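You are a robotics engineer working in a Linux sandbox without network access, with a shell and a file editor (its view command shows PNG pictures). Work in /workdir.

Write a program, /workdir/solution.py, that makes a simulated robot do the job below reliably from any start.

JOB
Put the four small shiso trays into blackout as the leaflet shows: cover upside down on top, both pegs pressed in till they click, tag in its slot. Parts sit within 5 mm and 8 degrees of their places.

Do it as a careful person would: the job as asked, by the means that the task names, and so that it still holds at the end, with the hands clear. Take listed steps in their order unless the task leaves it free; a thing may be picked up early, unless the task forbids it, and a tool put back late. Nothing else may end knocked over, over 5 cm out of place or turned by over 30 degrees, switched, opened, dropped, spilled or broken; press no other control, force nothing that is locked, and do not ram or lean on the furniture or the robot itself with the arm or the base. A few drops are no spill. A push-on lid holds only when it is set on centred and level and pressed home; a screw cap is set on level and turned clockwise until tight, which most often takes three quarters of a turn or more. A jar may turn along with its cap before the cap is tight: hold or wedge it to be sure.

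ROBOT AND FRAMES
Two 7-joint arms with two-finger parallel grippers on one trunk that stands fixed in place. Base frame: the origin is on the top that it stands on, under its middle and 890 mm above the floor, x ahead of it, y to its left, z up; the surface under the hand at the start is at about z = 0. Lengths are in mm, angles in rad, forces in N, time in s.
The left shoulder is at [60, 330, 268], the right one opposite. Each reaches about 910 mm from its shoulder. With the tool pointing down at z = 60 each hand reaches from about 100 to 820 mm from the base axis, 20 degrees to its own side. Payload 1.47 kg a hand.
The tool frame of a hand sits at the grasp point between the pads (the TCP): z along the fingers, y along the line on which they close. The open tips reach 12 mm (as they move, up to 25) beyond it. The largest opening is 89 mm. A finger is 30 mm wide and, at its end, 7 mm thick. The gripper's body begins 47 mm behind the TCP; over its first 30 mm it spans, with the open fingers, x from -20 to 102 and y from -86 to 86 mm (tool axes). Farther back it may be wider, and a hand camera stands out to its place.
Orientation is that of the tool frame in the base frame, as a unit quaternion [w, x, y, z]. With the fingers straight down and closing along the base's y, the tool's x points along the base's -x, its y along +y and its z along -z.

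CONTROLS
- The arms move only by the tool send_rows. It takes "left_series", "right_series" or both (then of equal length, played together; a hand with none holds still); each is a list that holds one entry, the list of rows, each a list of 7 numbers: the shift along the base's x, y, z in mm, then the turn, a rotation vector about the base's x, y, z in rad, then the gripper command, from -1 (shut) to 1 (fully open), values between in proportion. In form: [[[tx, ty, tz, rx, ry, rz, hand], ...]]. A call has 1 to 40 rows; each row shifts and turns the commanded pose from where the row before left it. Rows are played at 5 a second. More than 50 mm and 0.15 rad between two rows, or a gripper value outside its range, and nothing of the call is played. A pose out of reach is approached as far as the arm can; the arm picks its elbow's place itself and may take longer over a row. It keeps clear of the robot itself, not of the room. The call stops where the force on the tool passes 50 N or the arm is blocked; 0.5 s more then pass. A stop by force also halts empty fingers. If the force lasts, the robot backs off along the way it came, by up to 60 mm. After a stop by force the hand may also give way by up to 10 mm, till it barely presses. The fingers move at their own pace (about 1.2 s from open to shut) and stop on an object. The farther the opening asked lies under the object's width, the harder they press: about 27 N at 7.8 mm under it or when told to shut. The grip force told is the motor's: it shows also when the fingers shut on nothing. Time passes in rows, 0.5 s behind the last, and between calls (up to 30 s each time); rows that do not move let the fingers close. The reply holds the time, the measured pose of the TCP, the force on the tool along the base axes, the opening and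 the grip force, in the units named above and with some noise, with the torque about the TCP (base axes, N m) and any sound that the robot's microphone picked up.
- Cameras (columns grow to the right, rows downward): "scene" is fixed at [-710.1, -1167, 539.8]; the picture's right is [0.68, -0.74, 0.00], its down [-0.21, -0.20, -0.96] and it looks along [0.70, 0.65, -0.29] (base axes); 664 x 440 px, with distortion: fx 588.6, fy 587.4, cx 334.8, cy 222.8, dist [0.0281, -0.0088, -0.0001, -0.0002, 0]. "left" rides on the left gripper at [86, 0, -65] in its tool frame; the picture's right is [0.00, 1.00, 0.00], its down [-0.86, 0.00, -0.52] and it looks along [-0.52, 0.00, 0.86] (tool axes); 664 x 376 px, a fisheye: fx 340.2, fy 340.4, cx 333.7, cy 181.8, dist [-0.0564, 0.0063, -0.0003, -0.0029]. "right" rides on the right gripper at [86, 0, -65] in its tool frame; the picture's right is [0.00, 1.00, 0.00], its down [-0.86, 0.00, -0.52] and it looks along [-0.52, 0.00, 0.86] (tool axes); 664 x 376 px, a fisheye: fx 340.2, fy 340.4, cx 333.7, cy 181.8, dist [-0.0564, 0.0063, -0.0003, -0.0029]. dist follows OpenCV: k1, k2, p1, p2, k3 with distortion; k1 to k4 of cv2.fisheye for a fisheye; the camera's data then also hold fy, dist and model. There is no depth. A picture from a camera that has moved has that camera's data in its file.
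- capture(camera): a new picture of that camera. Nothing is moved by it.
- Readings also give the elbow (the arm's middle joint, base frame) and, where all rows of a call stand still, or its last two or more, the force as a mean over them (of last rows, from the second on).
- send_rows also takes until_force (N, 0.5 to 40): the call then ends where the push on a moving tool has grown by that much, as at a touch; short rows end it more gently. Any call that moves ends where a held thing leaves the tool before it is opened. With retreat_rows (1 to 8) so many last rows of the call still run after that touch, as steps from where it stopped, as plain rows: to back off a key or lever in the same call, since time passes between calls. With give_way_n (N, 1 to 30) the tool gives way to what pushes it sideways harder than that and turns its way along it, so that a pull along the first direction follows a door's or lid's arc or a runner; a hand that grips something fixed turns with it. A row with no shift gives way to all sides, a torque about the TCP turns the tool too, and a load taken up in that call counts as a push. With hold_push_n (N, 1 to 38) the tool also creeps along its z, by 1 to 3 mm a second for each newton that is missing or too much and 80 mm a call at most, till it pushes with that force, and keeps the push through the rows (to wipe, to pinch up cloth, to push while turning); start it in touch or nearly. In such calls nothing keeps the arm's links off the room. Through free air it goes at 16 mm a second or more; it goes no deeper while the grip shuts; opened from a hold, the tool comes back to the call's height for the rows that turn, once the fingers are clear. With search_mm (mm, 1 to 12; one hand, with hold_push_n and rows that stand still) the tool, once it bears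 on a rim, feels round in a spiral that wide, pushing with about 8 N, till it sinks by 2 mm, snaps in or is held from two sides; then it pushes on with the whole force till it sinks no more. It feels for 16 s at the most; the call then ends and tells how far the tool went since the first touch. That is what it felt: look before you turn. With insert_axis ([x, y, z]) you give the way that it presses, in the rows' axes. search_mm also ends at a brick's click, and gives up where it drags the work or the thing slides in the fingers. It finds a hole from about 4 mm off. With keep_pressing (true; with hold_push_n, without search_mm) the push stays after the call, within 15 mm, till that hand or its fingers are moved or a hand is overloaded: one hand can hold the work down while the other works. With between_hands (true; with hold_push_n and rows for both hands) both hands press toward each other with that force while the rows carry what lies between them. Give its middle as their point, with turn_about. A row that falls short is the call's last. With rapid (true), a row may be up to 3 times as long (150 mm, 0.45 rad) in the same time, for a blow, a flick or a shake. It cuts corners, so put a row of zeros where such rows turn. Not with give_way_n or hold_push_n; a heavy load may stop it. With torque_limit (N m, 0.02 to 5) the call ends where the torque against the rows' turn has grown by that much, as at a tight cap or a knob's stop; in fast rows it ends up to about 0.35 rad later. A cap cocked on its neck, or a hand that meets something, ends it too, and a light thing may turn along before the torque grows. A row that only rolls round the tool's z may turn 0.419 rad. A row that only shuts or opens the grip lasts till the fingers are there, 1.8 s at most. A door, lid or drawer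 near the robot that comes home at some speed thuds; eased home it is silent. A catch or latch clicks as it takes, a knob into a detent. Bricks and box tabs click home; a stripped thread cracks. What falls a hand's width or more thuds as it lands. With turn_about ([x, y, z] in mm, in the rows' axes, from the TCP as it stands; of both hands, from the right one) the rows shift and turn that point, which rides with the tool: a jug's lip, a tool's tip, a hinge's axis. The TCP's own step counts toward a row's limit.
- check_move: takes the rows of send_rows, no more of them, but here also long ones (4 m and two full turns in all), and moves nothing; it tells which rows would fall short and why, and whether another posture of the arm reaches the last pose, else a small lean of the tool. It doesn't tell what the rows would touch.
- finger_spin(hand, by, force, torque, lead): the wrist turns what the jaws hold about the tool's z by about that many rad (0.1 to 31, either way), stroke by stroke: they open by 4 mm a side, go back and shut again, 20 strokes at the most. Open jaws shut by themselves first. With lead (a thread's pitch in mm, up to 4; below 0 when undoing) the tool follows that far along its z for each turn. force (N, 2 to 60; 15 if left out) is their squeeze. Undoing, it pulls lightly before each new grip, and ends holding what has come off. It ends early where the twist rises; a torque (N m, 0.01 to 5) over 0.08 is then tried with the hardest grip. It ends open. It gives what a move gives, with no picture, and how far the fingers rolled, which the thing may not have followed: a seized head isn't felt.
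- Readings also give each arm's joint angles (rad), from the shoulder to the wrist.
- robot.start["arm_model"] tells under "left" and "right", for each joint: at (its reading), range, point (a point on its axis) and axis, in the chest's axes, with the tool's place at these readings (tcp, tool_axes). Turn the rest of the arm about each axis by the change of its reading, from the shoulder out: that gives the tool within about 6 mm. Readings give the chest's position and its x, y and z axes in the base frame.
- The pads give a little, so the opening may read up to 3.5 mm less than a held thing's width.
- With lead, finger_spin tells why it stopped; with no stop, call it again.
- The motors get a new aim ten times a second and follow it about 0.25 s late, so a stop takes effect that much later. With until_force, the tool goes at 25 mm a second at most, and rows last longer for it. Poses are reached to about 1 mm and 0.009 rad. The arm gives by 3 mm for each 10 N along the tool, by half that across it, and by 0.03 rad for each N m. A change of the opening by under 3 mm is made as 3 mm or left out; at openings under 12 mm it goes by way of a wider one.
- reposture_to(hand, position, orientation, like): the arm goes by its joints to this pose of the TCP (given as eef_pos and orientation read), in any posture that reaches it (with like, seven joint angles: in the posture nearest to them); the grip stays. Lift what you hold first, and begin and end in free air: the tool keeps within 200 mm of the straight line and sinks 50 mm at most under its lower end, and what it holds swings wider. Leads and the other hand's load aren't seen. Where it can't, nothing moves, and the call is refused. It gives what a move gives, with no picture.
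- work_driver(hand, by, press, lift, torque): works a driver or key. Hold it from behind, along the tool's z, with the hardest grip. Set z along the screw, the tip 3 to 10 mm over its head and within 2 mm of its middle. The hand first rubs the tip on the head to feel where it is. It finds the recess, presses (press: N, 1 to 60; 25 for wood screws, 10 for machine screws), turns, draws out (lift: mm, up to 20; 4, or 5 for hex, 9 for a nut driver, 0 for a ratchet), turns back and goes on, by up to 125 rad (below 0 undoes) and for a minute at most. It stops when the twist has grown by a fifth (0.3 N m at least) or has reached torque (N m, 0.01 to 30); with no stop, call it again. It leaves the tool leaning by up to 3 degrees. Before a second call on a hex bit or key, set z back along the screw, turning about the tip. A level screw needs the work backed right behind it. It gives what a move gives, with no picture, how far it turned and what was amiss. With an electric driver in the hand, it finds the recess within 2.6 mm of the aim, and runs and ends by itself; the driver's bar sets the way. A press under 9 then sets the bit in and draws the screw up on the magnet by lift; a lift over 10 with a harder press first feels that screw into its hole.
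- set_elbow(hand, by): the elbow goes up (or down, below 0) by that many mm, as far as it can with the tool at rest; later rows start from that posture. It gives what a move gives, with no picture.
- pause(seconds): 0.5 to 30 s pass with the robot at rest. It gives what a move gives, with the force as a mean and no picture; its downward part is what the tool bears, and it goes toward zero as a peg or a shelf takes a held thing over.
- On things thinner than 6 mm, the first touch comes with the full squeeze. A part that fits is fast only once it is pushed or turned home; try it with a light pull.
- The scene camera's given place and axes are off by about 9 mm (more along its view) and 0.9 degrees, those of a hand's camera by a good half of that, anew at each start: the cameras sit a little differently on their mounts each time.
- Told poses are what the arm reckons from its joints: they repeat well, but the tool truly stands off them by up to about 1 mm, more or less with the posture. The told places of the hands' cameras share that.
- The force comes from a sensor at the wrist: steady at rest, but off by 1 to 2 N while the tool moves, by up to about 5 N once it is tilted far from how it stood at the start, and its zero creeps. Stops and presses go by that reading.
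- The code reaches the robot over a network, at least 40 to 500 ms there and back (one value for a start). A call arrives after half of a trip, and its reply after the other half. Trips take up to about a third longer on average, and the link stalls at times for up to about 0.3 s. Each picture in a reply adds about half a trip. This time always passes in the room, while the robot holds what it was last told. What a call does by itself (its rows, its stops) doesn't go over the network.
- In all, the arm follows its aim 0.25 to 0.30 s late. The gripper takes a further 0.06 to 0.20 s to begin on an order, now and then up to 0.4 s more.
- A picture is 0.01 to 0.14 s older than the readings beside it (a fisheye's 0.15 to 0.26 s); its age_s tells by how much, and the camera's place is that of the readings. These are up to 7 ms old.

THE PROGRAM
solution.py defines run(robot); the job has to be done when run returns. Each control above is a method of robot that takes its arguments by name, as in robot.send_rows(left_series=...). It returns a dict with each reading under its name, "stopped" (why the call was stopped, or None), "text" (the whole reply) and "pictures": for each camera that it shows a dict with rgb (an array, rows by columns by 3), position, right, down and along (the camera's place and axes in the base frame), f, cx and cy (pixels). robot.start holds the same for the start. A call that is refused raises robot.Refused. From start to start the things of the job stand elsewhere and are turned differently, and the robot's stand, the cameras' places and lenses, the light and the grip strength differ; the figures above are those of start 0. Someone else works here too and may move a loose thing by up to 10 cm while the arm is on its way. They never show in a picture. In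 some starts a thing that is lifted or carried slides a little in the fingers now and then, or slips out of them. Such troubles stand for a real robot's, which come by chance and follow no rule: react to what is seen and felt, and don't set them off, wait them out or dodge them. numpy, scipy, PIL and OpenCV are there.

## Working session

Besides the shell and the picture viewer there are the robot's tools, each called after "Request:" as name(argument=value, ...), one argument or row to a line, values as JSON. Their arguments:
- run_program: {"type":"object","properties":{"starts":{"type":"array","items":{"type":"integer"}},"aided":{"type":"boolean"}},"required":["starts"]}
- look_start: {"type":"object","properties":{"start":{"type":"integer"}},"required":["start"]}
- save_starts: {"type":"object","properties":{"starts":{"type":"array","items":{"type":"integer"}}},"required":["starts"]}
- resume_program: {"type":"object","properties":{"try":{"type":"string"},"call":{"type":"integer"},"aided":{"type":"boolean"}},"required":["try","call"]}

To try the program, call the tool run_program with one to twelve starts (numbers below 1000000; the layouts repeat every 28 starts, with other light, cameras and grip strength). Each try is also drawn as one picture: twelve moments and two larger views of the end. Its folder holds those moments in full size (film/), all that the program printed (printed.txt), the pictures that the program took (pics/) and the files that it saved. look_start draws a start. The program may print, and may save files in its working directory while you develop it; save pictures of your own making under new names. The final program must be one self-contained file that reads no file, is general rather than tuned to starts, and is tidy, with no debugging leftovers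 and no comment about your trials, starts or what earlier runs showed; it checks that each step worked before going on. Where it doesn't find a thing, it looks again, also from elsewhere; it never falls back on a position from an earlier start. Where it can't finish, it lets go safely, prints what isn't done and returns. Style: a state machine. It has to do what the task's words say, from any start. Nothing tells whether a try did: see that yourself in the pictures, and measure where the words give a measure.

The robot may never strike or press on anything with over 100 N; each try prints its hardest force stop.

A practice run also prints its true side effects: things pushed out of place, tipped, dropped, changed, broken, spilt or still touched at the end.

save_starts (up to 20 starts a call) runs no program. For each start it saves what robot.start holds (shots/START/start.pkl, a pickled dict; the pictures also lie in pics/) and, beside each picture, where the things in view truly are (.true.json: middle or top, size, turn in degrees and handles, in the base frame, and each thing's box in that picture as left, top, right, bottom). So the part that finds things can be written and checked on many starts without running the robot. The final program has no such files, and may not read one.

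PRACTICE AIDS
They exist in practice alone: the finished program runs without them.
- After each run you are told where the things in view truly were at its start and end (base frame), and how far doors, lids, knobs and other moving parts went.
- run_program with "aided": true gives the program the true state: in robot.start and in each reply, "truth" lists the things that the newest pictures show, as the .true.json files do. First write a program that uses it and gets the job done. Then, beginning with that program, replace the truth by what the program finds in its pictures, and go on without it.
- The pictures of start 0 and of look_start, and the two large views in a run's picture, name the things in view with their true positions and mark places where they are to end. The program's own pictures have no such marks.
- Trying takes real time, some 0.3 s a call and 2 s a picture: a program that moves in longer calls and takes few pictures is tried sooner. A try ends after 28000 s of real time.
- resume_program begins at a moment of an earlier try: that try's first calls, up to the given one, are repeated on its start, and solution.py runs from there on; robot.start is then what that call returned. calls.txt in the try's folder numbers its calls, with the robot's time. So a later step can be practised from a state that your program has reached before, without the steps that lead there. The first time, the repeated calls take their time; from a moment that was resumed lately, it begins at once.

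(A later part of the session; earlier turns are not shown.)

```bash
cd /workdir && cat src/e_eyes.py
```

```text
# ---------------------------------------------------------------- seeing

Edges = collections.namedtuple("Edges", "points steps offsets strengths")

LOOKALIKES = {"peg": (*SEATS, *PEGS, "leaflet"), "bottle": ("tray", "leaflet"), "leaflet": ("board",),
              "board": ("tray", "cover", *SEATS)}


class View:
    """A picture of a hand's camera; `mounts` holds for each hand how its camera sits off the place told."""

    def __init__(self, picture, arm, mounts):
        self.picture, self.side, self.mounts, self.f = picture, arm.side, mounts, picture["f"]
        self.rgb = picture["rgb"].astype(np.float32) / 255
        self.paleness = self.rgb.mean(2)
        self.told = arm.pose[0] + arm.pose[1] @ CAMERA_PLACE, np.column_stack([picture[axis] for axis in ("right", "down", "along")])
        self.clear = self.mask_robot(arm)

    @property
    def pose(self):
        return compose(self.told, self.mounts[self.side])

    def project(self, points):
        (eye, axes), lens = self.pose, self.picture
        x, y, z = np.moveaxis((points - eye) @ axes, -1, 0)
        aside = np.hypot(x, y) + 1e-9
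        angle = np.minimum(np.arctan2(aside, z), 1.3)
        bent = angle * np.polyval([*lens["dist"][3::-1], 1], angle * angle) / aside
        return np.stack([lens["f"] * x * bent + lens["cx"], lens["fy"] * y * bent + lens["cy"]], -1).astype(np.float32)

    def behind(self, point, z):
        """The point at height z that shows where the given one does."""
        eye = self.pose[0]
        return eye + (point - eye) * (z - eye[2]) / (point - eye)[2]

    def sample(self, image, points):
        """Values of an image at points (rows, columns, 3) of the room."""
        return cv2.remap(image, self.project(points), None, cv2.INTER_LINEAR)

    def blot(self, mask, spheres):
        eye, axes = self.pose
        local = (spheres[:, :3] - eye) @ axes
        for centre, radius, pixel in zip(local, spheres[:, 3], self.project(spheres[:, :3])):
            distance = np.linalg.norm(centre)
            if distance > 1.5 * radius and centre[2] > 0.3 * distance:
                cv2.circle(mask, pixel.round().astype(int).tolist(), int(self.f * np.arcsin(radius / distance)), 0, -1)

    def mask_robot(self, arm):
        """1 where the picture shows neither the robot nor the dark rim of the lens."""
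        mask = np.zeros(self.rgb.shape[:2], np.float32)
        cv2.circle(mask, (int(self.picture["cx"]), int(self.picture["cy"])), int(self.f * 0.99), 1, -1)
        mask[[0, -1]] = mask[:, [0, -1]] = 0
        self.blot(mask, np.column_stack(arm.other.body(shape=hand_spheres(arm.other.opening))))
        self.blot(mask, np.column_stack(arm.body())[:10])
        gap, tip, (position, axes) = arm.opening / 2, tip_length(arm.opening), arm.pose
        for s in (1, -1):
            for finger in (block((-15.5, 15.5), (s * (gap - 0.5), s * (gap + 8)), (tip + 0.5, tip - 12)),
                           block((-15.5, 15.5), (s * (gap - 0.5), s * (gap + 14)), (tip - 10, tip - 42)),
                           block((-14, 14), (s * (gap + 2), s * (gap + 22)), (tip - 38, tip - 62))):
                cv2.fillConvexPoly(mask, cv2.convexHull(self.project(finger @ axes.T + position).round().astype(np.int32)), 0)
        return mask

    def unexplained(self, scene, name):
        """The clear part of the picture, less what shows things that could be taken for the named one."""
        mask = self.clear.copy()
        for other in LOOKALIKES.get(kind(name), ("leaflet",)):
            if other in scene:
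                points = np.vstack([solid.outline((self.pose[0] - scene[other][0]) @ scene[other][1], 0.03)[0] for solid in SHAPES[other]])
                points = points @ scene[other][1].T + scene[other][0]
                points = points[(points - self.pose[0]) @ self.pose[1][:, 2] > 0]
                if len(points):
                    cv2.fillConvexPoly(mask, cv2.convexHull(self.project(points).round().astype(np.int32)), 0)
        return mask

    def sharpness(self, points):
        """The weight of this view for points: 1 at 400 mm, more from nearer by."""
        return 400 ** 2 / ((points - self.pose[0]) ** 2).sum(-1)

    def depths(self, scene, names, points):
        """How far the rays toward points go till they meet one of the named things."""
        eye = self.pose[0]
        rays, depths = unit(points - eye), np.full(len(points), np.inf)
        for name in names:
            position, axes = scene[name]
            for solid in SHAPES.get(name, ()):
                depths = np.minimum(depths, solid.depths((eye - position) @ axes, rays @ axes))
        return depths

    def shows(self, scene, name, point):
        """Whether a point of a thing is in view, hidden neither by the robot nor by other things."""
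        depth = self.depths(scene, scene.keys() - {name}, point[None])[0]
        return self.sample(self.clear, point[None, None]).item() > 0.99 and depth > np.linalg.norm(point - self.pose[0]) - 3

    def outline(self, scene, name):
        """The outline of a thing as far as it should show: points, their steps of one pixel outward, and the piece of each."""
        eye, (position, axes) = self.pose[0], scene[name]
        found = [(*solid.outline((eye - position) @ axes, 2.5 / self.f), k) for k, solid in enumerate(SHAPES[name]) if solid.colour]
        points, normals = (np.vstack([part[j] for part in found]) @ axes.T for j in (0, 1))
        points, pieces = points + position, np.concatenate([np.full(len(part[0]), part[2]) for part in found])
        distances = np.linalg.norm(points - eye, axis=1)
        steps = normals * distances[:, None] / self.f
        shows = self.sample(self.clear, points[:, None] + steps[:, None] * vec(-3, 3)[:, None]).min(1) > 0.99
        others = [other for other in scene if other != name]
        for offset in (-1.5, 2):
            shows[shows] = self.depths(scene, others, (points + steps * offset)[shows]) > distances[shows] - 1.5
        limits = np.where(np.array([solid.stands_out for solid in SHAPES[name]])[pieces], distances - 1.5, np.inf)
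        for k, solid in enumerate(SHAPES[name]):
            shows &= (pieces == k) | (solid.depths((eye - position) @ axes, unit(points + steps * 2 - eye) @ axes) >= limits)
        return points[shows], steps[shows], pieces[shows]

    def edges(self, scene, name, reach):
        """For each point of the outline, the best fitting edge within `reach` pixels: how far out it lies and how clear it is."""
        points, steps, pieces = self.outline(scene, name)
        offsets, strengths = np.zeros((2, len(points)))
        along = np.arange(-reach - 4, reach + 4.1, 0.5)
        for k in np.unique(pieces):
            rows = np.flatnonzero(pieces == k)
            profile = self.sample(self.rgb, points[rows, None] + steps[rows, None] * along[:, None])
            inside = cv2.blur(likeness(SHAPES[name][k].colour, profile), (5, 1))
            fall = np.minimum(inside[:, 5:-11] - inside[:, 11:-5], 1)
            contrast = np.linalg.norm(profile[:, 7:-9] - profile[:, 9:-7], axis=2)
            fitness = fall * contrast / (contrast + 0.1) * (1 - 0.4 * (along[8:-8] / reach) ** 2)
            best = fitness.argmax(1)
            window = profile[np.arange(len(rows))[:, None], best[:, None] + np.arange(3, 14)]
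            swing = window[:, 1:3].mean(1) - window[:, 8:10].mean(1)
            slope = np.maximum(np.einsum("nkc,nc->nk", window[:, :-2] - window[:, 2:], swing), 0) ** 2
            offsets[rows] = along[best + 8] + slope @ np.arange(-2, 2.1, 0.5) / (slope.sum(1) + 1e-12)
            strengths[rows] = ramp(fall[np.arange(len(rows)), best], 0.12, 0.45)
        return Edges(points, steps, offsets, strengths)


def nudged(pose, twist):
    return pose[0] + twist[:3], turn(twist[3:]) @ pose[1]


def twist_to(pose, goal):
    return np.r_[goal[0] - pose[0], rotvec(goal[1] @ pose[1].T)]


def stiffness(shifts, turns, axes=np.eye(3)):
    """How firmly a pose is known, from its spread along (mm) and about (degrees) the axes."""
    return np.kron(np.diag([1, 0]), axes / np.square(shifts) @ axes.T) + np.kron(np.diag([0, 1]), axes / np.square(vec(*turns) * DEG) @ axes.T)


MOUNT_STIFFNESS, STEADY = stiffness((4, 4, 8), (0.5, 0.5, 0.5)), stiffness((1.5, 1.5, 3), (10, 10, 10))
# In pixels: the noise of an edge's place, and how much larger or smaller the light makes a whole outline look.
EDGE_NOISE, SWELL = 1.2, 0.35


def adjust(scene, views, beliefs, reaches, calibrate=False):
    """Moves things till their outlines fit the edges in the views. `beliefs` gives a pose and its stiffness for each of them.

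    With `calibrate`, the cameras' mounts are fitted too."""
    mounts = views[0].mounts if calibrate else {}
    poses, beliefs = collections.ChainMap(scene, mounts), beliefs | dict.fromkeys(mounts, (level([0, 0, 0], 0), MOUNT_STIFFNESS))
    columns = {name: slice(7 * k, 7 * k + 6) for k, name in enumerate(beliefs)}
    firmness = block_diag(*(block_diag(firm, SWELL ** -2) for _, firm in beliefs.values()))
    for reach in reaches:
        rates, offsets, strengths = [], [], []
        for view, name in itertools.product(views, [name for name in beliefs if name in scene]):
            edges, (eye, _), told = view.edges(scene, name, reach), view.pose, view.told[1]
            normals = edges.steps / (edges.steps ** 2).sum(1, keepdims=True)
            rate = np.zeros((len(normals), len(firmness)))
            rate[:, columns[name]] = np.hstack([normals, np.cross(edges.points - scene[name][0], normals)])
            rate[:, columns[name].stop] = 1
            if calibrate:
                rate[:, columns[view.side]] = -np.hstack([normals @ told, np.cross(edges.points - eye, normals) @ told])
            rates.append(rate), offsets.append(edges.offsets), strengths.append(edges.strengths)
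        rates, offsets, strengths = np.vstack(rates), np.concatenate(offsets), np.concatenate(strengths)
        pull = firmness @ np.concatenate([np.r_[twist_to(poses[name], pose), 0] for name, (pose, _) in beliefs.items()])
        twists = np.zeros(len(pull))
        for scale in np.geomspace(reach, 0.5 + reach / 12, 5):
            weighted = rates.T * strengths / (1 + ((offsets - rates @ twists) / scale) ** 2) ** 2 / EDGE_NOISE ** 2
            twists = np.linalg.solve(weighted @ rates + firmness, weighted @ offsets + pull)
        for name in beliefs:
            (mounts if name in mounts else scene)[name] = nudged(poses[name], twists[columns[name]])


def support(scene, views, name):
    """How many points of a thing's outline lie on an edge, and how many should."""
    edges = [view.edges(scene, name, 2) for view in views]
    return sum(e.strengths @ np.exp(-(e.offsets / 1.4) ** 2) for e in edges), sum(len(e.offsets) for e in edges)


def plan_outline(name, pose, spacing):
    """Points on a thing's outline as seen from above, and the bearings of the outward normals there."""
    eye, colour, found = (Z * 5000 - pose[0]) @ pose[1], SHAPES[name][0].colour, []
    for solid in SHAPES[name]:
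        if solid.colour == colour:
            points, normals = solid.outline(eye, spacing / 5000)
            rays = unit(points + normals * spacing / 3 - eye)
            free = np.all([np.isinf(other.depths(eye, rays)) for other in SHAPES[name] if other.colour == colour], 0)
            found.append(np.column_stack([points @ pose[1].T + pose[0], bearing(pose[1] @ normals.T)])[free])
    return np.vstack(found)


def slopes(views, images, grid):
    """How a colour falls off on a level grid, toward each of 16 bearings; images hold its likeness and a mask."""
    total, weights = 0, 0.05
    for view, image in zip(views, images):
        flat, mask = cv2.split(view.sample(image, grid))
        weight = (cv2.erode(mask, None) > 0.9) * view.sharpness(grid).astype(np.float32)
        slope = np.array([cv2.Sobel(flat, -1, 0, 1), cv2.Sobel(flat, -1, 1, 0)]) / -4
        total, weights = total + slope * weight * 1.5 / (np.hypot(*slope) + 0.5), weights + weight
    return np.tensordot(np.float32([heading(k * np.pi / 8)[:2] for k in range(16)]), total / weights, 1)


def peaks(scene, views, name, stance, centre, half, count):
    """Poses, turned from a stance about the vertical, at which the views show a thing's colour within its outline."""
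    step, period = SEARCH[kind(name)]
    points = plan_outline(name, stance, 2 * step)
    size = np.linalg.norm(points[:, :2], axis=1).max()
    pad = int(size / step) + 2
    xs, ys = (np.arange(-(h // step) - pad, h // step + pad + 1) * step + c for c, h in zip(centre, half))
    images = [cv2.blur(np.dstack([likeness(SHAPES[name][0].colour, view.rgb), view.unexplained(scene, name)]), (3, 3)) for view in views]
    heights = np.round(points[:, 2] / (4 * step))
    maps = {z: slopes(views, images, np.stack(np.meshgrid(xs, ys, [points[heights == z, 2].mean()], indexing="ij"), -1)[:, :, 0])
            for z in np.unique(heights)}
    yaws = np.linspace(0, period, int(period * size / step / 1.5) + 1, endpoint=False)
    votes = np.zeros((len(yaws), len(xs) - 2 * pad, len(ys) - 2 * pad), np.float32)
    for vote, yaw in zip(votes, yaws):
        cells = np.round(points[:, :3] @ turn(Z * yaw).T / step).astype(int) + pad
        for (i, j, _), z, k in zip(cells, heights, np.round((points[:, 3] + yaw) / np.pi * 8).astype(int) % 16):
            vote += maps[z][k, i:i + vote.shape[0], j:j + vote.shape[1]]
    best, found = votes.max(0) / len(points), []
    while len(found) < count and best.max() > 0.08:
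        i, j = np.unravel_index(best.argmax(), best.shape)
        found.append(compose(level([xs[i + pad], ys[j + pad], 0], yaws[votes[:, i, j].argmax()]), stance))
        best[max(i - 5, 0):i + 6, max(j - 5, 0):j + 6] = 0
    return found


def find_print(view, pose, half, step):
    """Seeks the tag's print `half` mm around a pose, in the plane of the face that is turned to the camera.

    Gives how well the lines and their letters match, over how many pixels, and the pose. Some grain keeps blank areas from matching."""
    position, axes = pose if (view.pose[0] - pose[0]) @ pose[1][:, 0] > 0 else spun(pose, np.pi)
    middle, pad = position + axes @ PLATE_MIDDLE, int(half / step)
    strides = view.project(middle + axes.T[1:]) - view.project(middle)
    blur = np.clip(0.7 / np.linalg.norm(strides, axis=1), 0.55, 4) / step
    model = cv2.GaussianBlur(lettering(step), None, blur[0], sigmaY=blur[1])
    downs, rights = ((np.arange(-pad, n + pad) - (n - 1) / 2) * step for n in model.shape)
    flat = view.sample(view.paleness, middle - downs[:, None, None] * axes[:, 2] + rights[:, None] * axes[:, 1]) + GRAIN[:len(downs), :len(rights)]
    letters = [image - cv2.blur(image, (int(9 / step), 1)) for image in (flat, model)]
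    scores = (cv2.matchTemplate(flat, model, cv2.TM_CCOEFF_NORMED) + cv2.matchTemplate(*letters, cv2.TM_CCOEFF_NORMED)) / 2
    _, score, _, (right, down) = cv2.minMaxLoc(scores)
    area = abs(np.linalg.det(strides)) * model.size * step ** 2
    return score * area / (area + 40), area, shifted(pose, axes @ vec(0, right - pad, pad - down) * step)


def ink_spots(view, mask, centre, half, count):
    """Points a little over the top behind which a view shows fine dark marks on white."""
    paper = cv2.morphologyEx(view.rgb, cv2.MORPH_CLOSE, np.ones((7, 7)))
    ink = np.minimum(1 - view.rgb[..., 1] / (paper[..., 1] + 0.01), 0.3) * likeness("white", paper) * cv2.erode(mask, None, iterations=4)
    grid = np.stack(np.meshgrid(*(np.arange(c - h, c + h, 4) for c, h in zip(centre, half)), [40.0], indexing="ij"), -1)[:, :, 0]
    density, found = view.sample(cv2.GaussianBlur(ink, None, 6), grid), []
    while len(found) < count and density.max() > 0.02:
        found.append(grid[np.unravel_index(density.argmax(), density.shape)])
        density[np.linalg.norm(grid - found[-1], axis=2) < 30] = 0
    return found


# For each kind: the grid step of a search, and the turn after which the outline is about the same.
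SEARCH = {"board": (6, np.pi), "leaflet": (10, 2 * np.pi), "bottle": (5, 2 * np.pi), "tray": (6, np.pi / 2), "cover": (6, np.pi / 2),
          "pot": (4, np.pi / 2), "peg": (2.5, 2 * np.pi)}
# The ways in which a kind may lie or stand, the usual one first.
STANCES = {"board": [level([0, 0, 8], 0)], "leaflet": [level([0, 0, 0], 0)], "bottle": [level([0, 0, 0], 0)], "tray": [level([0, 0, 48], 0)],
           "cover": [level([0, 0, 48], 0), (Z * 8, TURNED_OVER[1]), (Z * 48, TURNED_OVER[1])], "pot": [level([0, 0, 8], 0), level([0, 0, 45], 0)],
           "peg": [(Z * 17, LYING), level([0, 0, 29], 0), (Z * 26, TURNED_OVER[1]), level([0, 0, 58], 0), (Z * 97, LYING), (Z * 106, TURNED_OVER[1])],
           "tag": [LYING, np.eye(3), turn(X * 90 * DEG), turn(X * -90 * DEG)]}
TABLE = vec(330, 0), vec(330, 850)
WIDE, NARROW = (12, 7, 4, 2.5, 2), (4, 2.5, 2)
SLIDES = [vec(x, 0, z) for x, z in ((0, 0), (6, 0), (-6, 0), (0, 6), (0, -6))]
# The least merit of a sighting that is believed, for each kind, and of one that needs no second thought.
FAIR, GOOD = {"board": 0.35, "leaflet": 0.4, "bottle": 0.4, "tray": 0.45, "cover": 0.45, "pot": 0.45, "peg": 0.5, "tag": 0.55}, 0.7
Sighting = collections.namedtuple("Sighting", "pose hits count")


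def merit(sighting):
    return sighting.hits / (sighting.count + 8)


def worth(sighting):
    return sighting.hits * merit(sighting)


class Eyes:
    """Finds the things in the pictures of the hands' cameras and keeps the scene up to date."""

    def __init__(self, link, scene):
        self.link, self.scene = link, scene
        self.mounts = dict.fromkeys(SIDES, level([0, 0, 0], 0))

    def picture(self, arm):
        self.link.rest()
        return View(self.link.robot.capture(camera=arm.side)["pictures"][arm.side], arm, self.mounts)

    def fit(self, name, views, pose, firmness, reaches):
        trial = Scene(self.scene, **{name: pose})
        adjust(trial, views, {name: (pose, firmness)}, reaches)
        return Sighting(trial[name], *support(trial, views, name))

    def flat(self, name, pose):
        """The stiffness of a thing that lies flat."""
        if kind(name) in SMALL:
            return stiffness((1, 1, 4), (1, 1, 1)) if stands(pose) and pose[0][2] > 45 else stiffness((8, 8, 0.05), (0.15, 0.15, 24))
        return stiffness((8, 8, 0.02), (0.02, 0.02, 4))

    def sight(self, name, views, pose, reaches=WIDE):
        """Fits a thing near a pose: as lying flat or, if that fits much better, as tilted."""
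        if name == "tag":
            return self.sight_tag(views, pose)
        rest = self.scene.resting(name, pose)
        flat = self.fit(name, views, rest, self.flat(name, rest), reaches)
        if merit(flat) > 0.8 or kind(name) not in ("pot", "cover", "peg"):
            return flat
        lean = 15 if kind(name) == "peg" else 5
        tilted = self.fit(name, views, pose if apart(pose, rest) > 3 else flat.pose, stiffness((8, 8, 5), (lean,) * 3), reaches)
        return tilted if merit(tilted) > 1.1 * merit(flat) + 0.02 else flat

    def sight_tag(self, views, pose):
        """Fits the tag's print near a pose, in the views that show its face."""
        views = [view for view in views if view.shows(self.scene, "tag", plate(pose)) and find_print(view, pose, 0, 1)[1] > 150]
        if not views:
            return Sighting(pose, 0, 0)
        view = max(views, key=lambda view: find_print(view, pose, 12, 1)[0])
        rest = self.on_ray(view, find_print(view, pose, 12, 1)[2])

        def moved(twist):
            axes = turn(twist[3:] / 25) @ rest[1]
            return tag_at(plate(rest) + twist[:3], axes)

        def cost(twist):
            matches = [find_print(view, moved(twist), 0, 0.5)[0] for view in views]
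            return 0.01 * np.log1p(twist[2:5] @ twist[2:5]) - np.sum(np.maximum(matches, 0) ** 2)

        best = moved(minimize(cost, np.zeros(6), method="Nelder-Mead", options={"initial_simplex": np.eye(7, 6) * 1.5, "xatol": 0.1}).x)
        return Sighting(best, 100 * max(find_print(view, best, 0, 0.5)[0] for view in views), 92)

    def on_ray(self, view, pose):
        """The resting pose in which the tag shows at the same place in a view."""
        for _ in range(2):
            rest = self.scene.resting("tag", pose)
            pose = tag_at(view.behind(plate(pose), plate(rest)[2]), rest[1])
        return pose

    def search_tag(self, views, centre, half):
        """Sightings of the tag in its holder, in its slot and in each stance wherever there is ink."""
        matches = []
        for view in views:
            spots = ink_spots(view, view.unexplained(self.scene, "tag"), centre, half, 5)
            for spot, z, stance, yaw in itertools.product(spots, (25, 110), STANCES["tag"], np.arange(0, 360, 12) * DEG):
                axes = turn(Z * yaw) @ stance
                if axes[:, 0] @ unit(view.pose[0] - spot) > 0.2:
                    matches.append(find_print(view, self.on_ray(view, tag_at(view.behind(spot, z), axes)), 10, 1))
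        poses = [pose for _, _, pose in sorted(matches, key=lambda match: -match[0])[:4]]
        return [self.sight_tag(views, pose) for pose in (self.scene.holder(), self.scene.slot(), *poses)]

    def search(self, name, views, centre=TABLE[0], half=TABLE[1]):
        """The best sighting of a thing within a region, given by its middle and half sides."""
        others = Scene({other: pose for other, pose in self.scene.items() if other != name})
        found = [Sighting(None, 0, 0)]
        if not views:
            return found[0]
        if name == "tag":
            return max(found + self.search_tag(views, centre, half), key=merit)
        if name in self.scene:
            found.append(self.sight(name, views, self.scene[name]))
        for stance in STANCES[kind(name)]:
            for pose in peaks(others, views, name, stance, centre, half, 4 if kind(name) in ("peg", "board", "bottle") else 2):
                rest = others.resting(name, pose)
                first = self.fit(name, views, rest, self.flat(name, rest), WIDE[:3])
                turns = np.arange(0, 2 * np.pi - 0.1, SEARCH[kind(name)][1]) if kind(name) != "pot" and merit(first) > 0.25 else [0]
                found += [self.sight(name, views, (first.pose[0], turn(Z * angle) @ first.pose[1]), WIDE[1:]) for angle in turns]
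            twins = [pose[0] for other, pose in others.items() if kind(other) == kind(name) == "peg"]
            found = [seen for seen in found if not seen.pose or all(np.linalg.norm(seen.pose[0] - twin) > 14 for twin in twins)]
            if merit(max(found, key=worth)) > GOOD + 0.05:
                break
        return max(found, key=worth)

    def accept(self, name, sighting):
        """Enters a sighting in the scene if it is believable, and tells whether it is."""
        if merit(sighting) < FAIR[kind(name)]:
            return False
        self.scene[name] = sighting.pose
        return True

    def follow(self, name, view):
        """Measures a thing anew if it is in view; tells whether it has kept track.

        It takes clear signs to give up the place at which the thing was last seen."""
        pose, seen = self.scene[name], self.glance(name, view)
        if seen.count < 15:
            return True
        rivals = (lambda: self.sight(name, [view], pose), lambda: self.search(name, [view], pose[0][:2], (130, 130)))
        for rival in rivals if name in PARTS else ():
            if merit(seen) < GOOD:
                other = rival()
                seen = other if worth(other) > 1.3 * worth(seen) + 5 and merit(other) > FAIR[kind(name)] else seen
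        quarters = np.round(wrap(yaw_of(pose) - yaw_of(seen.pose)) / (90 * DEG))
        if quarters and name in ("tray", "cover"):
            seen = self.sight(name, [view], (seen.pose[0], turn(Z * quarters * 90 * DEG) @ seen.pose[1]), NARROW)
        return self.accept(name, seen) or merit(seen) > FAIR[kind(name)] / 2

    def glance(self, name, view):
        """The best sighting of a thing very near its last place; from above, the tag shows its edge against a block that it stands in."""
        pose = self.scene[name]
        if name != "tag":
            return self.fit(name, [view], pose, self.flat(name, pose) + STEADY, NARROW)
        if place := self.scene.socket(pose):
            edge = self.fit(name, [view], place, stiffness((1, 0.3, 0.3), (0.3, 1, 1), place[1]), NARROW)
            return Sighting(place, min(edge.hits, 15) * 5, 92 if edge.count > 12 else 0)
        return self.sight_tag([view], pose)

    def follow_held(self, name, view, axes):
        """Measures how a part lies between fingers with these axes."""
        if name != "tag":
            fits = [self.fit(name, [view], shifted(self.scene[name], axes @ slide), stiffness((2, 0.7, 2), (1.5, 6, 1.5), axes), WIDE) for slide in SLIDES]
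            seen = max(fits, key=lambda seen: merit(seen) + 0.1 * (seen is fits[0]))
            if merit(seen) > FAIR[kind(name)] / 2:
                self.scene[name] = seen.pose

    def review(self, arm, names, held):
        """Takes a picture, measures the held part and the named things and checks the other parts; returns those that it misses."""
        view = self.picture(arm)
        if held:
            self.follow_held(held, view, arm.pose[1])
        missed = {name for name in names if not self.follow(name, view)}
        others = {name: self.glance(name, view) for name in self.scene if name in PARTS and name not in (*names, held, "tag")}
        return missed | {name for name, seen in others.items() if seen.count > 60 and merit(seen) < 0.15}

    def discover(self, names, views):
        """Seeks things all over the top; returns those that it does not find."""
        for name in names:
            if not self.accept(name, self.search(name, views)):
                self.scene.pop(name, None)
        return [name for name in names if name not in self.scene]

    def calibrate(self, views):
        """Fits the cameras' mounts together with the large things that are known."""
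        beliefs = {}
        for name in ("board", "tray", "cover", *SEATS):
            if name in self.scene:
                pose, rest = self.scene[name], self.scene.resting(name, self.scene[name])
                beliefs[name] = (rest, self.flat(name, rest)) if apart(pose, rest) < 2.5 else (pose, stiffness((8, 8, 3), (3, 3, 8)))
        adjust(self.scene, views, beliefs, WIDE, calibrate=True)

    def survey(self, views):
        """Finds the large things, first roughly, which tells how the cameras sit; returns those that it does not find."""
        for name in ("tray", *SEATS, "board"):
            if pose := self.search(name, views).pose:
                self.scene[name] = pose
        self.calibrate(views)
        return self.discover(("tray", "cover", "board", *SEATS, "leaflet", "bottle"), views)
```

```bash
cd /workdir && cat src/b_arm.py
```

```text
# ---------------------------------------------------------------- the robot

FULL_OPENING = 89.0
PARKED = vec(0.6, -0.75, -1.3, 1.7, -0.7, 1.6, -1.2)
STRIDES = vec(0.45, 0.45, 0.45, 0.45, 0.6, 0.6, 1.2)
SIDE_GIVE = 0.12
CAMERA_PLACE, CAMERA_SLANT = vec(86, 0, -65), 25 * DEG
CAMERA_AIM = vec(-np.sin(CAMERA_SLANT), 0, np.cos(CAMERA_SLANT))
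NO_LOAD = np.zeros((0, 4))
ROBOT_STAND = [Box((0, 0, 40), (130, 130, 140), 30), Box((-45, 0, 70), (190, 80, 50)),
               Box((-100, 0, 440), (50, 50, 800), 25, turn(Y * -14 * DEG))]


def tip_length(opening):
    """How far the finger tips stand beyond the TCP."""
    return float(np.interp(opening, [0, 16, 30, 50, 70, 89], [24.6, 25.2, 25, 23, 19, 12.5]))


def hand_spheres(opening):
    """The gripper as rows of (x, y, z, radius) in the tool frame."""
    tip, gap = tip_length(opening), opening / 2
    knuckle = np.interp(opening, [0, 40, 89], [47, 62, 77]), np.interp(opening, [0, 40, 89], [-46, -50, -68])
    rows = []
    for s in (-1, 1):
        rows += [(x, s * (gap + 3.5), tip - z, 3.5) for x in np.linspace(-12, 12, 5) for z in (3.5, 9)]
        rows += [(x, s * (gap + 6.5), tip - z, 6.5) for x in (-9, 0, 9) for z in (17, 27, 37)]
        rows += [(x, s * (gap + 12), tip - 48, 10) for x in (-7, 7)]
        rows += [(0, s * knuckle[0], knuckle[1], 11), (0, s * (knuckle[0] + gap + 14) / 2, (knuckle[1] + tip - 48) / 2, 10)]
        rows += [(0, s * 33, -68, 26), (0, s * 24, -100, 33), (0, s * 14, -130, 38)]
    rows += [(0, 0, -68, 26), (0, 0, -170, 42), (0, 42, -165, 15), (-42, 0, -92, 21), (-42, 0, -112, 21),
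             (90, 0, -79, 23), (60, 0, -103, 13)]
    return np.array(rows, float)


HAND_COUNT = len(hand_spheres(0))


class Chain:
    """Kinematics of one arm; postures come as arrays of shape (n, 7)."""

    def __init__(self, start, side):
        model = start["arm_model"][side]
        chest = np.array(start["chest position"], float)
        self.at = np.array(model["at"])
        self.low, self.high = np.array(model["range"]).T
        self.points = np.array(model["point"]) + chest
        self.axes = unit(np.array(model["axis"]))
        self.tcp = np.array(model["tcp"]) + chest
        self.tool = Rotation.from_matrix(np.array(model["tool_axes"]).T).as_matrix()
        self.skew = np.array([np.cross(np.eye(3), a) for a in self.axes])
        self.skew2 = self.skew @ self.skew
        self.base = self.points[0]

    def forward(self, q):
        """TCP, tool axes, joint axes and joint points."""
        n = len(q)
        rot, shift = np.tile(np.eye(3), (n, 1, 1)), np.zeros((n, 3))
        axes, points = np.empty((n, 7, 3)), np.empty((n, 7, 3))
        sin, ver = np.sin(q - self.at), 1 - np.cos(q - self.at)
        for i in range(7):
            axes[:, i], points[:, i] = rot @ self.axes[i], rot @ self.points[i] + shift
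            rot = rot @ (np.eye(3) + sin[:, i, None, None] * self.skew[i] + ver[:, i, None, None] * self.skew2[i])
            shift = points[:, i] - rot @ self.points[i]
        return rot @ self.tcp + shift, rot @ self.tool, axes, points

    def pose(self, q):
        tcp, tool, _, _ = self.forward(q[None])
        return tcp[0], tool[0]

    def step(self, q, position, rotation, damping):
        """The smallest joint step toward a pose, and the error left before it."""
        tcp, tool, axes, points = self.forward(q)
        spin = Rotation.from_matrix(rotation @ tool.transpose(0, 2, 1)).as_rotvec()
        error = np.hstack([(position - tcp) / 300, spin])
        jt = np.concatenate([np.cross(axes, tcp[:, None] - points) / 300, axes], 2)
        dq = (jt @ np.linalg.solve(jt.transpose(0, 2, 1) @ jt + damping * np.eye(6), error[..., None]))[..., 0]
        return dq / np.maximum(1, np.abs(dq).max(1) / 0.5)[:, None], np.linalg.norm(error, axis=1)

    def agility(self, q):
        """How far postures are from a singular one."""
        tcp, _, axes, points = self.forward(q)
        return np.linalg.svd(np.concatenate([np.cross(axes, tcp[:, None] - points) / 300, axes], 2), compute_uv=False)[:, -1]

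    def solve(self, position, rotation, rng):
        """Postures for n poses, each from a random guess, and which of them reach their pose."""
        q = rng.uniform(self.low * 0.85, self.high * 0.85, (len(position), 7))
        q[:, 1] *= 0.6
        q[:, 2] *= 0.5
        q[:, 3] = rng.uniform(1.0, 2.8, len(q))
        for _ in range(36):
            dq, error = self.step(q, position, rotation, 1e-3)
            q = np.clip(q + dq, self.low + 0.14, self.high - 0.12)
        return q, error < 2e-3

    def track(self, q, positions, rotations):
        """Follows paths of shape (steps, n, ...) as the controller does; gives the postures and which paths hold."""
        trace, good = [q], np.ones(len(q), bool)
        for position, rotation in zip(positions, rotations):
            for _ in range(3):
                dq, error = self.step(q, position, rotation, 1e-5)
                q = q + dq
            good &= (error < 6e-3) & (np.abs(q - trace[-1]).max(1) < 0.6)
            trace.append(q)
        return np.array(trace), good

    def slack(self, q):
        return np.minimum(q - self.low, self.high - q).min(-1)

    def spheres(self, q, in_hand):
        """Centres (n, m, 3) and radii of the arm: 4 for the column, 4 upper arm, 5 forearm, 2 wrist, then `in_hand`."""
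        tcp, tool, axes, p = self.forward(q)
        fore = unit(p[:, 4] - p[:, 3] - axes[:, 4] * ((p[:, 4] - p[:, 3]) * axes[:, 4]).sum(1, keepdims=True))
        crook = p[:, 3] + 60 * fore
        parts = [p[:, 0] - Z * h for h in (220, 150, 80, 0)]
        parts += [p[:, 1] + (p[:, 2] - p[:, 1]) * f for f in (0.25, 0.5, 0.75)] + [p[:, 3]]
        parts += [crook + (p[:, 4] - crook) * f for f in (0.2, 0.4, 0.6, 0.8, 1.0)]
        parts += [p[:, 6] - tool[:, :, 2] * h for h in (55, 100)]
        radii = [56, 52, 56, 72, 72, 62, 56, 72, 60, 48, 46, 54, 58, 48, 48]
        hand = tcp[:, None] + in_hand[:, :3] @ tool.transpose(0, 2, 1)
        return np.concatenate([np.stack(parts, 1), hand], 1), np.r_[radii, in_hand[:, 3]]


def sphere_gap(a, radii_a, b, radii_b):
    """Least gap between two sets of spheres, for each posture."""
    square = (a * a).sum(-1)[..., :, None] + (b * b).sum(-1)[..., None, :] - 2 * a @ b.swapaxes(-1, -2)
    return (np.sqrt(np.maximum(square, 0)) - radii_a[:, None] - radii_b).min((-1, -2))


class Link:
    """The connection to the robot, with its newest readings."""

    def __init__(self, robot):
        self.robot, self.readings, self.sounds = robot, robot.start, []
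        self.rng = np.random.default_rng(0)
        self.arms = {side: Arm(self, side) for side in SIDES}

    def call(self, name, **arguments):
        try:
            self.readings = getattr(self.robot, name)(**arguments)
        except self.robot.Refused as refusal:
            raise Unreachable(str(refusal)) from None
        self.sounds += [line for line in self.readings["text"].splitlines() if line.startswith("heard")]
        stopped = self.readings["stopped"]
        if stopped and "left the tool" in stopped:
            raise Slipped(stopped)
        return stopped

    def heard(self, *words):
        return any(word in sound for word in words for sound in self.sounds)

    def rest(self, seconds=0.5):
        self.call("pause", seconds=seconds)


class Plan:
    """One way for an arm to follow a path: its postures on the way, and what that costs."""

    def __init__(self, arm, choice, path, opening, obstacles, postures, marks, cost):
        self.arm, self.choice, self.path, self.opening, self.obstacles = arm, choice, path, opening, obstacles
        self.postures, self.marks, self.cost = postures, marks, cost
        self.entry, self.exit = postures[0], postures[-1]

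    def carries(self, load, first, last, obstacles):
        """Whether a load (spheres in the tool frame) stays clear between two poses of the path."""
        postures = self.postures[self.marks[first]:self.marks[last] + 1]
        return self.arm.clearance(postures, obstacles, np.vstack([hand_spheres(20), load]), self.arm.other.parked()).min() > 0

    def renewed(self):
        """The path for the things as they were last seen, if the arm can follow it from where it stands."""
        path = self.choice()
        change = max(apart(a, b) for a, b in zip(path, self.path))
        if change > 25 or change > 3 and not self.arm.plans([(None, path, 0)], self.obstacles, self.opening, start=self.arm.posture):
            raise Moved("the way has to be planned anew")
        return path


class Arm:
    """One arm: readings, collision-checked planning and moves."""

    def __init__(self, link, side):
        self.link, self.side = link, side
        self.chain = Chain(link.robot.start, side)
        self.asked = FULL_OPENING
        self.load = NO_LOAD

    def read(self, name):
        return np.array(self.link.readings[f"{self.side}_{name}"], float)

    @property
    def pose(self):
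        return self.read("eef_pos"), Rotation.from_quat(np.roll(self.read("orientation"), -1)).as_matrix()

    @property
    def posture(self):
        return self.read("joint angles")

    @property
    def opening(self):
        return float(self.read("gripper_width"))

    @property
    def force(self):
        return self.read("wrist_force")

    @property
    def other(self):
        return self.link.arms[SIDES[1 - SIDES.index(self.side)]]

    def shape(self):
        return np.vstack([hand_spheres(self.opening), self.load])

    def body(self, posture=None, shape=None):
        """The larger spheres of the arm, as it stands or in another posture, with the housings of its shoulder."""
        posture, shape = self.posture if posture is None else posture, self.shape() if shape is None else shape
        (centres,), radii = self.chain.spheres(posture[None], shape[shape[:, 3] > 9])
        across = self.chain.forward(posture[None])[2][0, 1]
        housings = [centres[k] + across * offset for k, offset in ((3, 68), (3, -68), (4, 58), (4, -58))]
        return np.vstack([centres, housings]), np.r_[radii[:3] + 10, radii[3:], [56] * 4]

    def parked(self):
        return self.body(PARKED, hand_spheres(FULL_OPENING))

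    def clearance(self, q, obstacles, shape, beside):
        """Room to spare for each posture, with the other arm's spheres `beside`; links are asked more room than fingers."""
        centres, radii = self.chain.spheres(q, shape)
        moving, padded = centres[:, 4:], radii[4:] + np.clip(radii[4:] - 10, 0, 30) * 0.4
        room = (moving[..., 2] - padded).min(1) + 1.0
        for box in obstacles + ROBOT_STAND:
            room = np.minimum(room, (box.distance(moving) - padded).min(1))
        coarse = np.flatnonzero(radii > 9)
        ends = coarse[coarse >= 13]
        room = np.minimum(room, sphere_gap(centres[:, ends], radii[ends], centres[:, :8], radii[:8]) + 4)
        room = np.minimum(room, sphere_gap(centres[:, 10:13], radii[10:13], centres[:, :4], radii[:4]) + 10)
        margins = np.where(np.arange(len(shape)) < HAND_COUNT, 32, 10)
        room = np.minimum(room, sphere_gap(centres[:, 15:], radii[15:] + margins, centres[:, :3], radii[:3]))
        hand = coarse[coarse >= 15]
        room = np.minimum(room, sphere_gap(centres[:, hand], radii[hand], centres[:, 8:12], radii[8:12]) + 4)
        return np.minimum(room, sphere_gap(centres[:, coarse], radii[coarse], *beside) - 15)

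    def plans(self, options, obstacles, opening, beside=None, guesses=12, start=None):
        """Ways to follow one of the options (choice, poses, penalty), cheapest first.

        All options have as many poses. With `start`, they begin in that posture."""
        if not options:
            return []
        beside = self.other.parked() if beside is None else beside
        ways = [[np.array([o[1][k][j] for o in options]) for j in (0, 1)] for k in range(len(options[0][1]))]
        positions, rotations, marks = [ways[0][0]], [ways[0][1]], [0]
        for (p0, r0), (p1, r1) in zip(ways, ways[1:]):
            spin = rotvec(r1 @ r0.transpose(0, 2, 1))
            count = int(np.ceil(max(np.linalg.norm(p1 - p0, axis=1).max() / 45, np.linalg.norm(spin, axis=1).max() / 0.2, 1)))
            for f in np.arange(1, count + 1) / count:
                positions.append(p0 + (p1 - p0) * f)
                rotations.append(turn(spin * f) @ r0)
            marks.append(marks[-1] + count)
        positions, rotations = np.array(positions), np.array(rotations)
        reach = np.linalg.norm(positions - 247 * rotations[..., 2] - self.chain.base, axis=-1)
        index = np.flatnonzero((reach.max(0) < 730) & (reach.min(0) > 170))
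        if not len(index):
            return []
        if start is None:
            index = np.repeat(index, guesses)
            q, solved = self.chain.solve(positions[0, index], rotations[0, index], self.link.rng)
            index, q = index[solved], q[solved]
        else:
            q = np.tile(start, (len(index), 1))
        if not len(index):
            return []
        trace, good = self.chain.track(q, positions[1:, index], rotations[1:, index])
        ahead = trace if start is None else trace[1:]
        slack = self.chain.slack(ahead).min(0)
        good &= (slack > (0.07 if start is None else 0.02)) & (trace[..., 3].min(0) > 0.4)
        elbow = np.min([self.chain.forward(q)[3][:, 3, 2] for q in trace[::3]], 0)
        cost = (np.array([options[i][2] for i in index]) + 4 * np.maximum(0, 0.35 - slack) + np.maximum(0, 520 - elbow) / 150
                + 0.12 * np.linalg.norm(trace[0] - self.posture, axis=1) + 0.15 * np.abs(trace[..., 4]).max(0)
                + 0.15 * np.abs(trace[..., 2]).max(0) + 2 * np.maximum(0, 0.9 - trace[..., 3].min(0))
                + 0.3 * np.abs(np.diff(trace, axis=0)).max((0, 2), initial=0))
        keep, room, shape = np.flatnonzero(good), np.full(len(index), np.inf), hand_spheres(opening)
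        for k in sorted(range(len(ahead)), key=lambda k: positions[k - len(ahead), :, 2].mean()):
            if len(keep):
                room[keep] = np.minimum(room[keep], self.clearance(ahead[k, keep], obstacles, shape, beside))
                keep = keep[room[keep] > 0]
        cost += np.maximum(0, 6 - room) / 6
        if len(keep):
            cost[keep] += 25 * np.maximum(0, 0.14 - np.min([self.chain.agility(q[keep]) for q in trace[::2]], 0))
        return [Plan(self, *options[index[k]][:2], opening, obstacles, trace[:, k], marks, cost[k]) for k in keep[np.argsort(cost[keep])]]

    def route(self, here, goal, obstacles, shape, beside):
        """Postures that lead by straight joint moves to the goal, clear of the obstacles, or None."""
        least = min(12.0, *(self.clearance(np.array([here, goal]), obstacles, shape, beside) - 3))

        def free(a, b):
            steps = np.linspace(a, b, 3 + int(np.abs(b - a).max() / 0.05))[1:-1]
            return self.clearance(steps, obstacles, shape, beside).min() > least

        if free(here, goal):
            return [goal]
        rng = self.link.rng
        for spread in (0.3, 0.6, 1.0):
            vias = here + (goal - here) * rng.uniform(0.1, 0.9, (80, 1)) + rng.normal(0, spread, (80, 7))
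            vias = np.clip(vias, self.chain.low + 0.15, self.chain.high - 0.15)
            vias = vias[(self.clearance(vias, obstacles, shape, beside) > 25) & (self.chain.forward(vias)[0][:, 2] < 700)]
            length = np.linalg.norm(vias - here, axis=1) + np.linalg.norm(vias - goal, axis=1)
            for via in vias[np.argsort(length)[:25]]:
                if free(here, via) and free(via, goal):
                    return [via, goal]
        return None

    def reposture(self, goal, obstacles):
        """Goes to a posture by the joints, in pieces short enough to keep to the checked route."""
        if np.abs(goal - self.posture).max() < 0.02:
            return
        stations = self.route(self.posture, goal, obstacles, self.shape(), self.other.body())
        if stations is None:
            raise Unreachable(f"no free route for the {self.side} arm")
        for station in stations:
            here = self.posture
            postures = np.linspace(here, station, 2 + int((np.abs(station - here) / STRIDES).max()))
            for a, b in zip(postures, postures[1:]):
                self.glide(a, b)

    def glide(self, a, b):
        """One move by the joints, or two shorter ones where the robot refuses it."""
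        position, rotation = self.chain.pose(b)
        orientation = np.roll(Rotation.from_matrix(rotation).as_quat(), 1)
        try:
            stopped = self.link.call("reposture_to", hand=self.side, position=position.tolist(),
                                     orientation=orientation.tolist(), like=b.tolist())
        except Unreachable:
            if np.abs(b - a).max() < 0.12:
                raise
            self.glide(a, (a + b) / 2)
            self.glide((a + b) / 2, b)
        else:
            if stopped:
                raise Trouble(stopped)

    def row(self, a, b, count=1):
        """The row that, played `count` times, leads from one pose to the other."""
        return [*((b[0] - a[0]) / count).tolist(), *(rotvec(b[1] @ a[1].T) / count).tolist(), self.asked / FULL_OPENING * 2 - 1]

    def rows(self, poses, step, angle):
        rows = []
        for a, b in zip([self.pose, *poses], poses):
            count = pieces(a, b, step, angle)
            rows += [self.row(a, b, count)] * count
        return rows

    def still(self, count):
        return [[0.0] * 6 + [self.asked / FULL_OPENING * 2 - 1]] * count

    def miss(self, pose):
        return apart(self.pose, pose)

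    def send(self, rows, **settings):
        """Plays rows; tells whether they ended early, which only a call with settings may."""
        for first in range(0, len(rows), 40):
            stopped = self.link.call("send_rows", **{f"{self.side}_series": [rows[first:first + 40]]}, **settings)
            if stopped and not settings:
                raise Trouble(stopped)
            if stopped:
                return True
        return False

    def move(self, *poses, step=40.0, angle=0.14, within=4.0):
        """Follows the poses in straight lines, corrects the end once if need be, and checks that the tool arrived."""
        if len(poses) > 1 or self.miss(poses[0]) > 0.5:
            self.send(self.rows(poses, step, angle) + self.still(2))
        if within < self.miss(poses[-1]) < 25:
            self.send(self.rows(poses[-1:], step, angle) + self.still(2))
        if self.miss(poses[-1]) > 7:
            raise Unreachable(f"the {self.side} hand fell short of its aim")

    def feel(self, target, force, step=3.0):
        """Moves toward a pose till the push has grown by `force`; tells whether it touched."""
        return self.send(self.rows([target], step, 0.05) + self.still(1), until_force=force)

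    def press(self, most):
        """Presses down step by step till a snap is heard or the force is reached, and eases off; tells whether it snapped.

        Each step takes back the sideways give of the loaded arm."""
        (start, _), zero, steps = self.pose, self.force, []
        self.link.sounds.clear()
        while len(steps) < 12 and (self.force - zero)[2] < most and not self.link.heard("snap", "click"):
            aside = np.clip(start - self.pose[0] + (self.force - zero) * SIDE_GIVE, -2.5, 2.5)
            steps.append(vec(*aside[:2], -1.8))
            self.send([self.row((start, DOWN), (start + steps[-1], DOWN))] + self.still(2))
        self.send([self.row((start + sum(steps), DOWN), (start, DOWN), 2)] * 2 + self.still(2))
        return self.link.heard("snap", "click")

    def grip(self, opening):
        self.asked = float(np.clip(opening, 0, FULL_OPENING))
        self.send(self.still(3))
        return self.opening
```

```bash
cd /workdir && cat tools/trace.py tools/trace_eyes.py tools/mk.sh tools/sect.sh tools/verdict.py; ls runs | tail -30
```

```text
import builtins
_log=open('log.txt','w')
def print(*a,**k):
    builtins.print(*a,file=_log,flush=True)
    if a and isinstance(a[0],str) and not a[0].startswith((' ','==')): builtins.print(' '.join(map(str,a))[:110])
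def traced(job):
    link=job.link; oc=link.call; cpu=[time.process_time()]
    def call(name,**k):
        h=k.get('hand') or ('left' if 'left_series' in k else 'right'); arm=link.arms[h]; q0=arm.posture; t0=link.readings['t']+time.process_time()-cpu[0]
        try: return oc(name,**k)
        except Unreachable as e:
            print('      REFUSED',name,h,q0,k.get('like') and np.array(k['like']),e); name='pause'; raise
        finally:
            r=link.readings; cpu[0]=time.process_time()
            extra=[l.replace("the force on the tool changed by as much as was asked; the commanded pose now lies on the row's line, as far along as the tool got",'TOUCH') for l in r['text'].split('\n') if not l.startswith(('left_','right_','t:','chest','left joints','right joints','stops so far'))]
            if name=='reposture_to': print('      GLIDE',h,round(r['t']-t0,2),round(np.abs(arm.posture-q0).max(),2),round(np.abs(arm.posture-k['like']).max(),2),q0.round(2).tolist(),arm.posture.round(2).tolist())
            if name!='pause' and (extra or 'until_force' in k or name=='send_rows' and np.abs(arm.force).max()>5):
                print('     ',name,h,k.get('until_force',''),r['t'],r[h+'_eef_pos'],'F',r[h+'_wrist_force'],'w',r[h+'_gripper_width'],extra)
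    link.call=call
    for nm in ('survey','calibrate','seat_pot','check_pots','lay_cover','shift_cover','place_peg','shift_part','place_tag','peg_to_rack','peg_to_tray','press_peg','insert_tag','check_all','recover','seek','gauge_hang','find_again','shift_tag'):
        def wrap_(f,nm=nm):
            def g(*a,**k):
                print('==',nm,job.part,link.readings['t'],*([a[0][0]] if nm in('seek',) else []))
                r=f(*a,**k)
                if nm=='gauge_hang': print('    hang',r)
                return r
            g.__name__=nm; return g
        if hasattr(job,nm): setattr(job,nm,wrap_(getattr(job,nm)))
    oe=job.enter
    def enter(plans):
        p=oe(plans); print('   plan',p.arm.side,round(p.cost,1),'tilt',round(np.arccos(min(1,-p.path[min(1,len(p.path)-1)][1][2,2]))/DEG),'args',[np.round(np.array(a,float),2).tolist() for a in getattr(p.choice,'arguments',())][:8]); return p
    job.enter=enter
    return job
def run(robot):
    traced(Job(robot)).run()

TRUE_NAME={'tray':'watering','cover':'cover','tag':'crop tag','board':'board','pot':'shiso','peg':'rim peg','leaflet':'leaflet','bottle':'bottle'}
_caps=[0]; _ctx={}
_op=Eyes.picture
def _picture(s,arm):
    s.link.rest(); r=s.link.robot.capture(camera=arm.side); _caps[0]+=1
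    pickle.dump(dict(pictures=r['pictures'],truth=r.get('truth'),state={k:v for k,v in s.link.readings.items() if k not in('truth','pictures')},names=_ctx.get('names',()),held=_ctx.get('held'),prior=dict(s.scene),asked=arm.asked,mounts=dict(s.mounts)),open(f'cap_{_caps[0]:03d}.pkl','wb'))
    _ctx['truth']=r.get('truth')
    return View(r['pictures'][arm.side],arm,s.mounts)
Eyes.picture=_picture
def _desc(s,n):
    p=s.scene[n]; out=f'{n} {p[0].round(1).tolist()} yaw {yaw_of(p)/DEG:.0f} tilt {np.arccos(np.clip(p[1][2,2],-1,1))/DEG:.0f}'
    k=kind(n); c=[t for t in _ctx.get('truth') or [] if TRUE_NAME.get(k,'?') in t['name'] and 'trigger' not in t['name']]
    if c and k not in('leaflet','bottle','board'):
        mid=p[0]+p[1]@{'tray':vec(9,0,-20)}.get(k,Z*{'pot':31.5,'tag':25,'cover':-20}.get(k,0))
        t=min(c,key=lambda t:np.linalg.norm(t['centre']-mid)); out+=f' ERR {(mid-t["centre"]).round(1).tolist()} ttilt {t["tilt"]}'
    return out
_or=Eyes.review
def _review(s,arm,names,held):
    _ctx.update(names=names,held=held); _ctx['in']=1; before=dict(s.scene); t=time.process_time()
    missed=_or(s,arm,names,held); _ctx.update(names=(),held=None); _ctx['in']=0
    for n in s.scene:
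        d=np.linalg.norm(s.scene[n][0]-before[n][0])
        if n in names or n==held or d>4 or n in missed: print(f'   see {_caps[0]}','MISSED'*(n in missed),_desc(s,n),f'moved {d:.1f}')
    if time.process_time()-t>3: print('   slow',round(time.process_time()-t,1))
    return missed
Eyes.review=_review
_oa=Eyes.accept
def _accept(s,name,seen):
    ok=_oa(s,name,seen)
    if not _ctx.get('in'): print(f'   found {_caps[0]}',ok,round(merit(seen),2),seen.count,_desc(s,name) if ok else name)
    return ok
Eyes.accept=_accept
#!/bin/bash
# dev build: src + dev helpers + given files
cd /workdir; cat src/[a-y]_*.py tools/dev.py ${@:-exp.py} > solution.py; python3 -c "import ast;ast.parse(open('solution.py').read())"
#!/bin/bash
# sect.sh run from-pattern nlines [width]
grep -v GLIDE /workdir/runs/$1/log.txt | sed "s/\['stopped in row/[/; s/send_rows//; s/; the commanded pose.*//; s/  */ /g" | cut -c1-${4:-140} | awk "/$2/{f=1} f" | head -${3:-40}
"""short verdict for runs: python3 tools/verdict.py 044"""
import glob,sys,re
for d in sorted(glob.glob(f'/workdir/runs/{sys.argv[1]}_start*'),key=lambda d:int(d.split('start')[1])):
    print(d.split('/')[-1],' | '.join(l.strip()[:60] for l in open(d+'/printed.txt') if l.strip()))
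042_start52
042_start53
042_start54
042_start55
043_start51
044_start56
044_start57
044_start58
044_start59
044_start60
044_start61
044_start62
044_start63
044_start64
044_start65
044_start66
044_start67
045_start65
046_start68
046_start69
046_start70
046_start71
046_start72
046_start73
046_start74
046_start75
046_start76
046_start77
046_start78
046_start79
```

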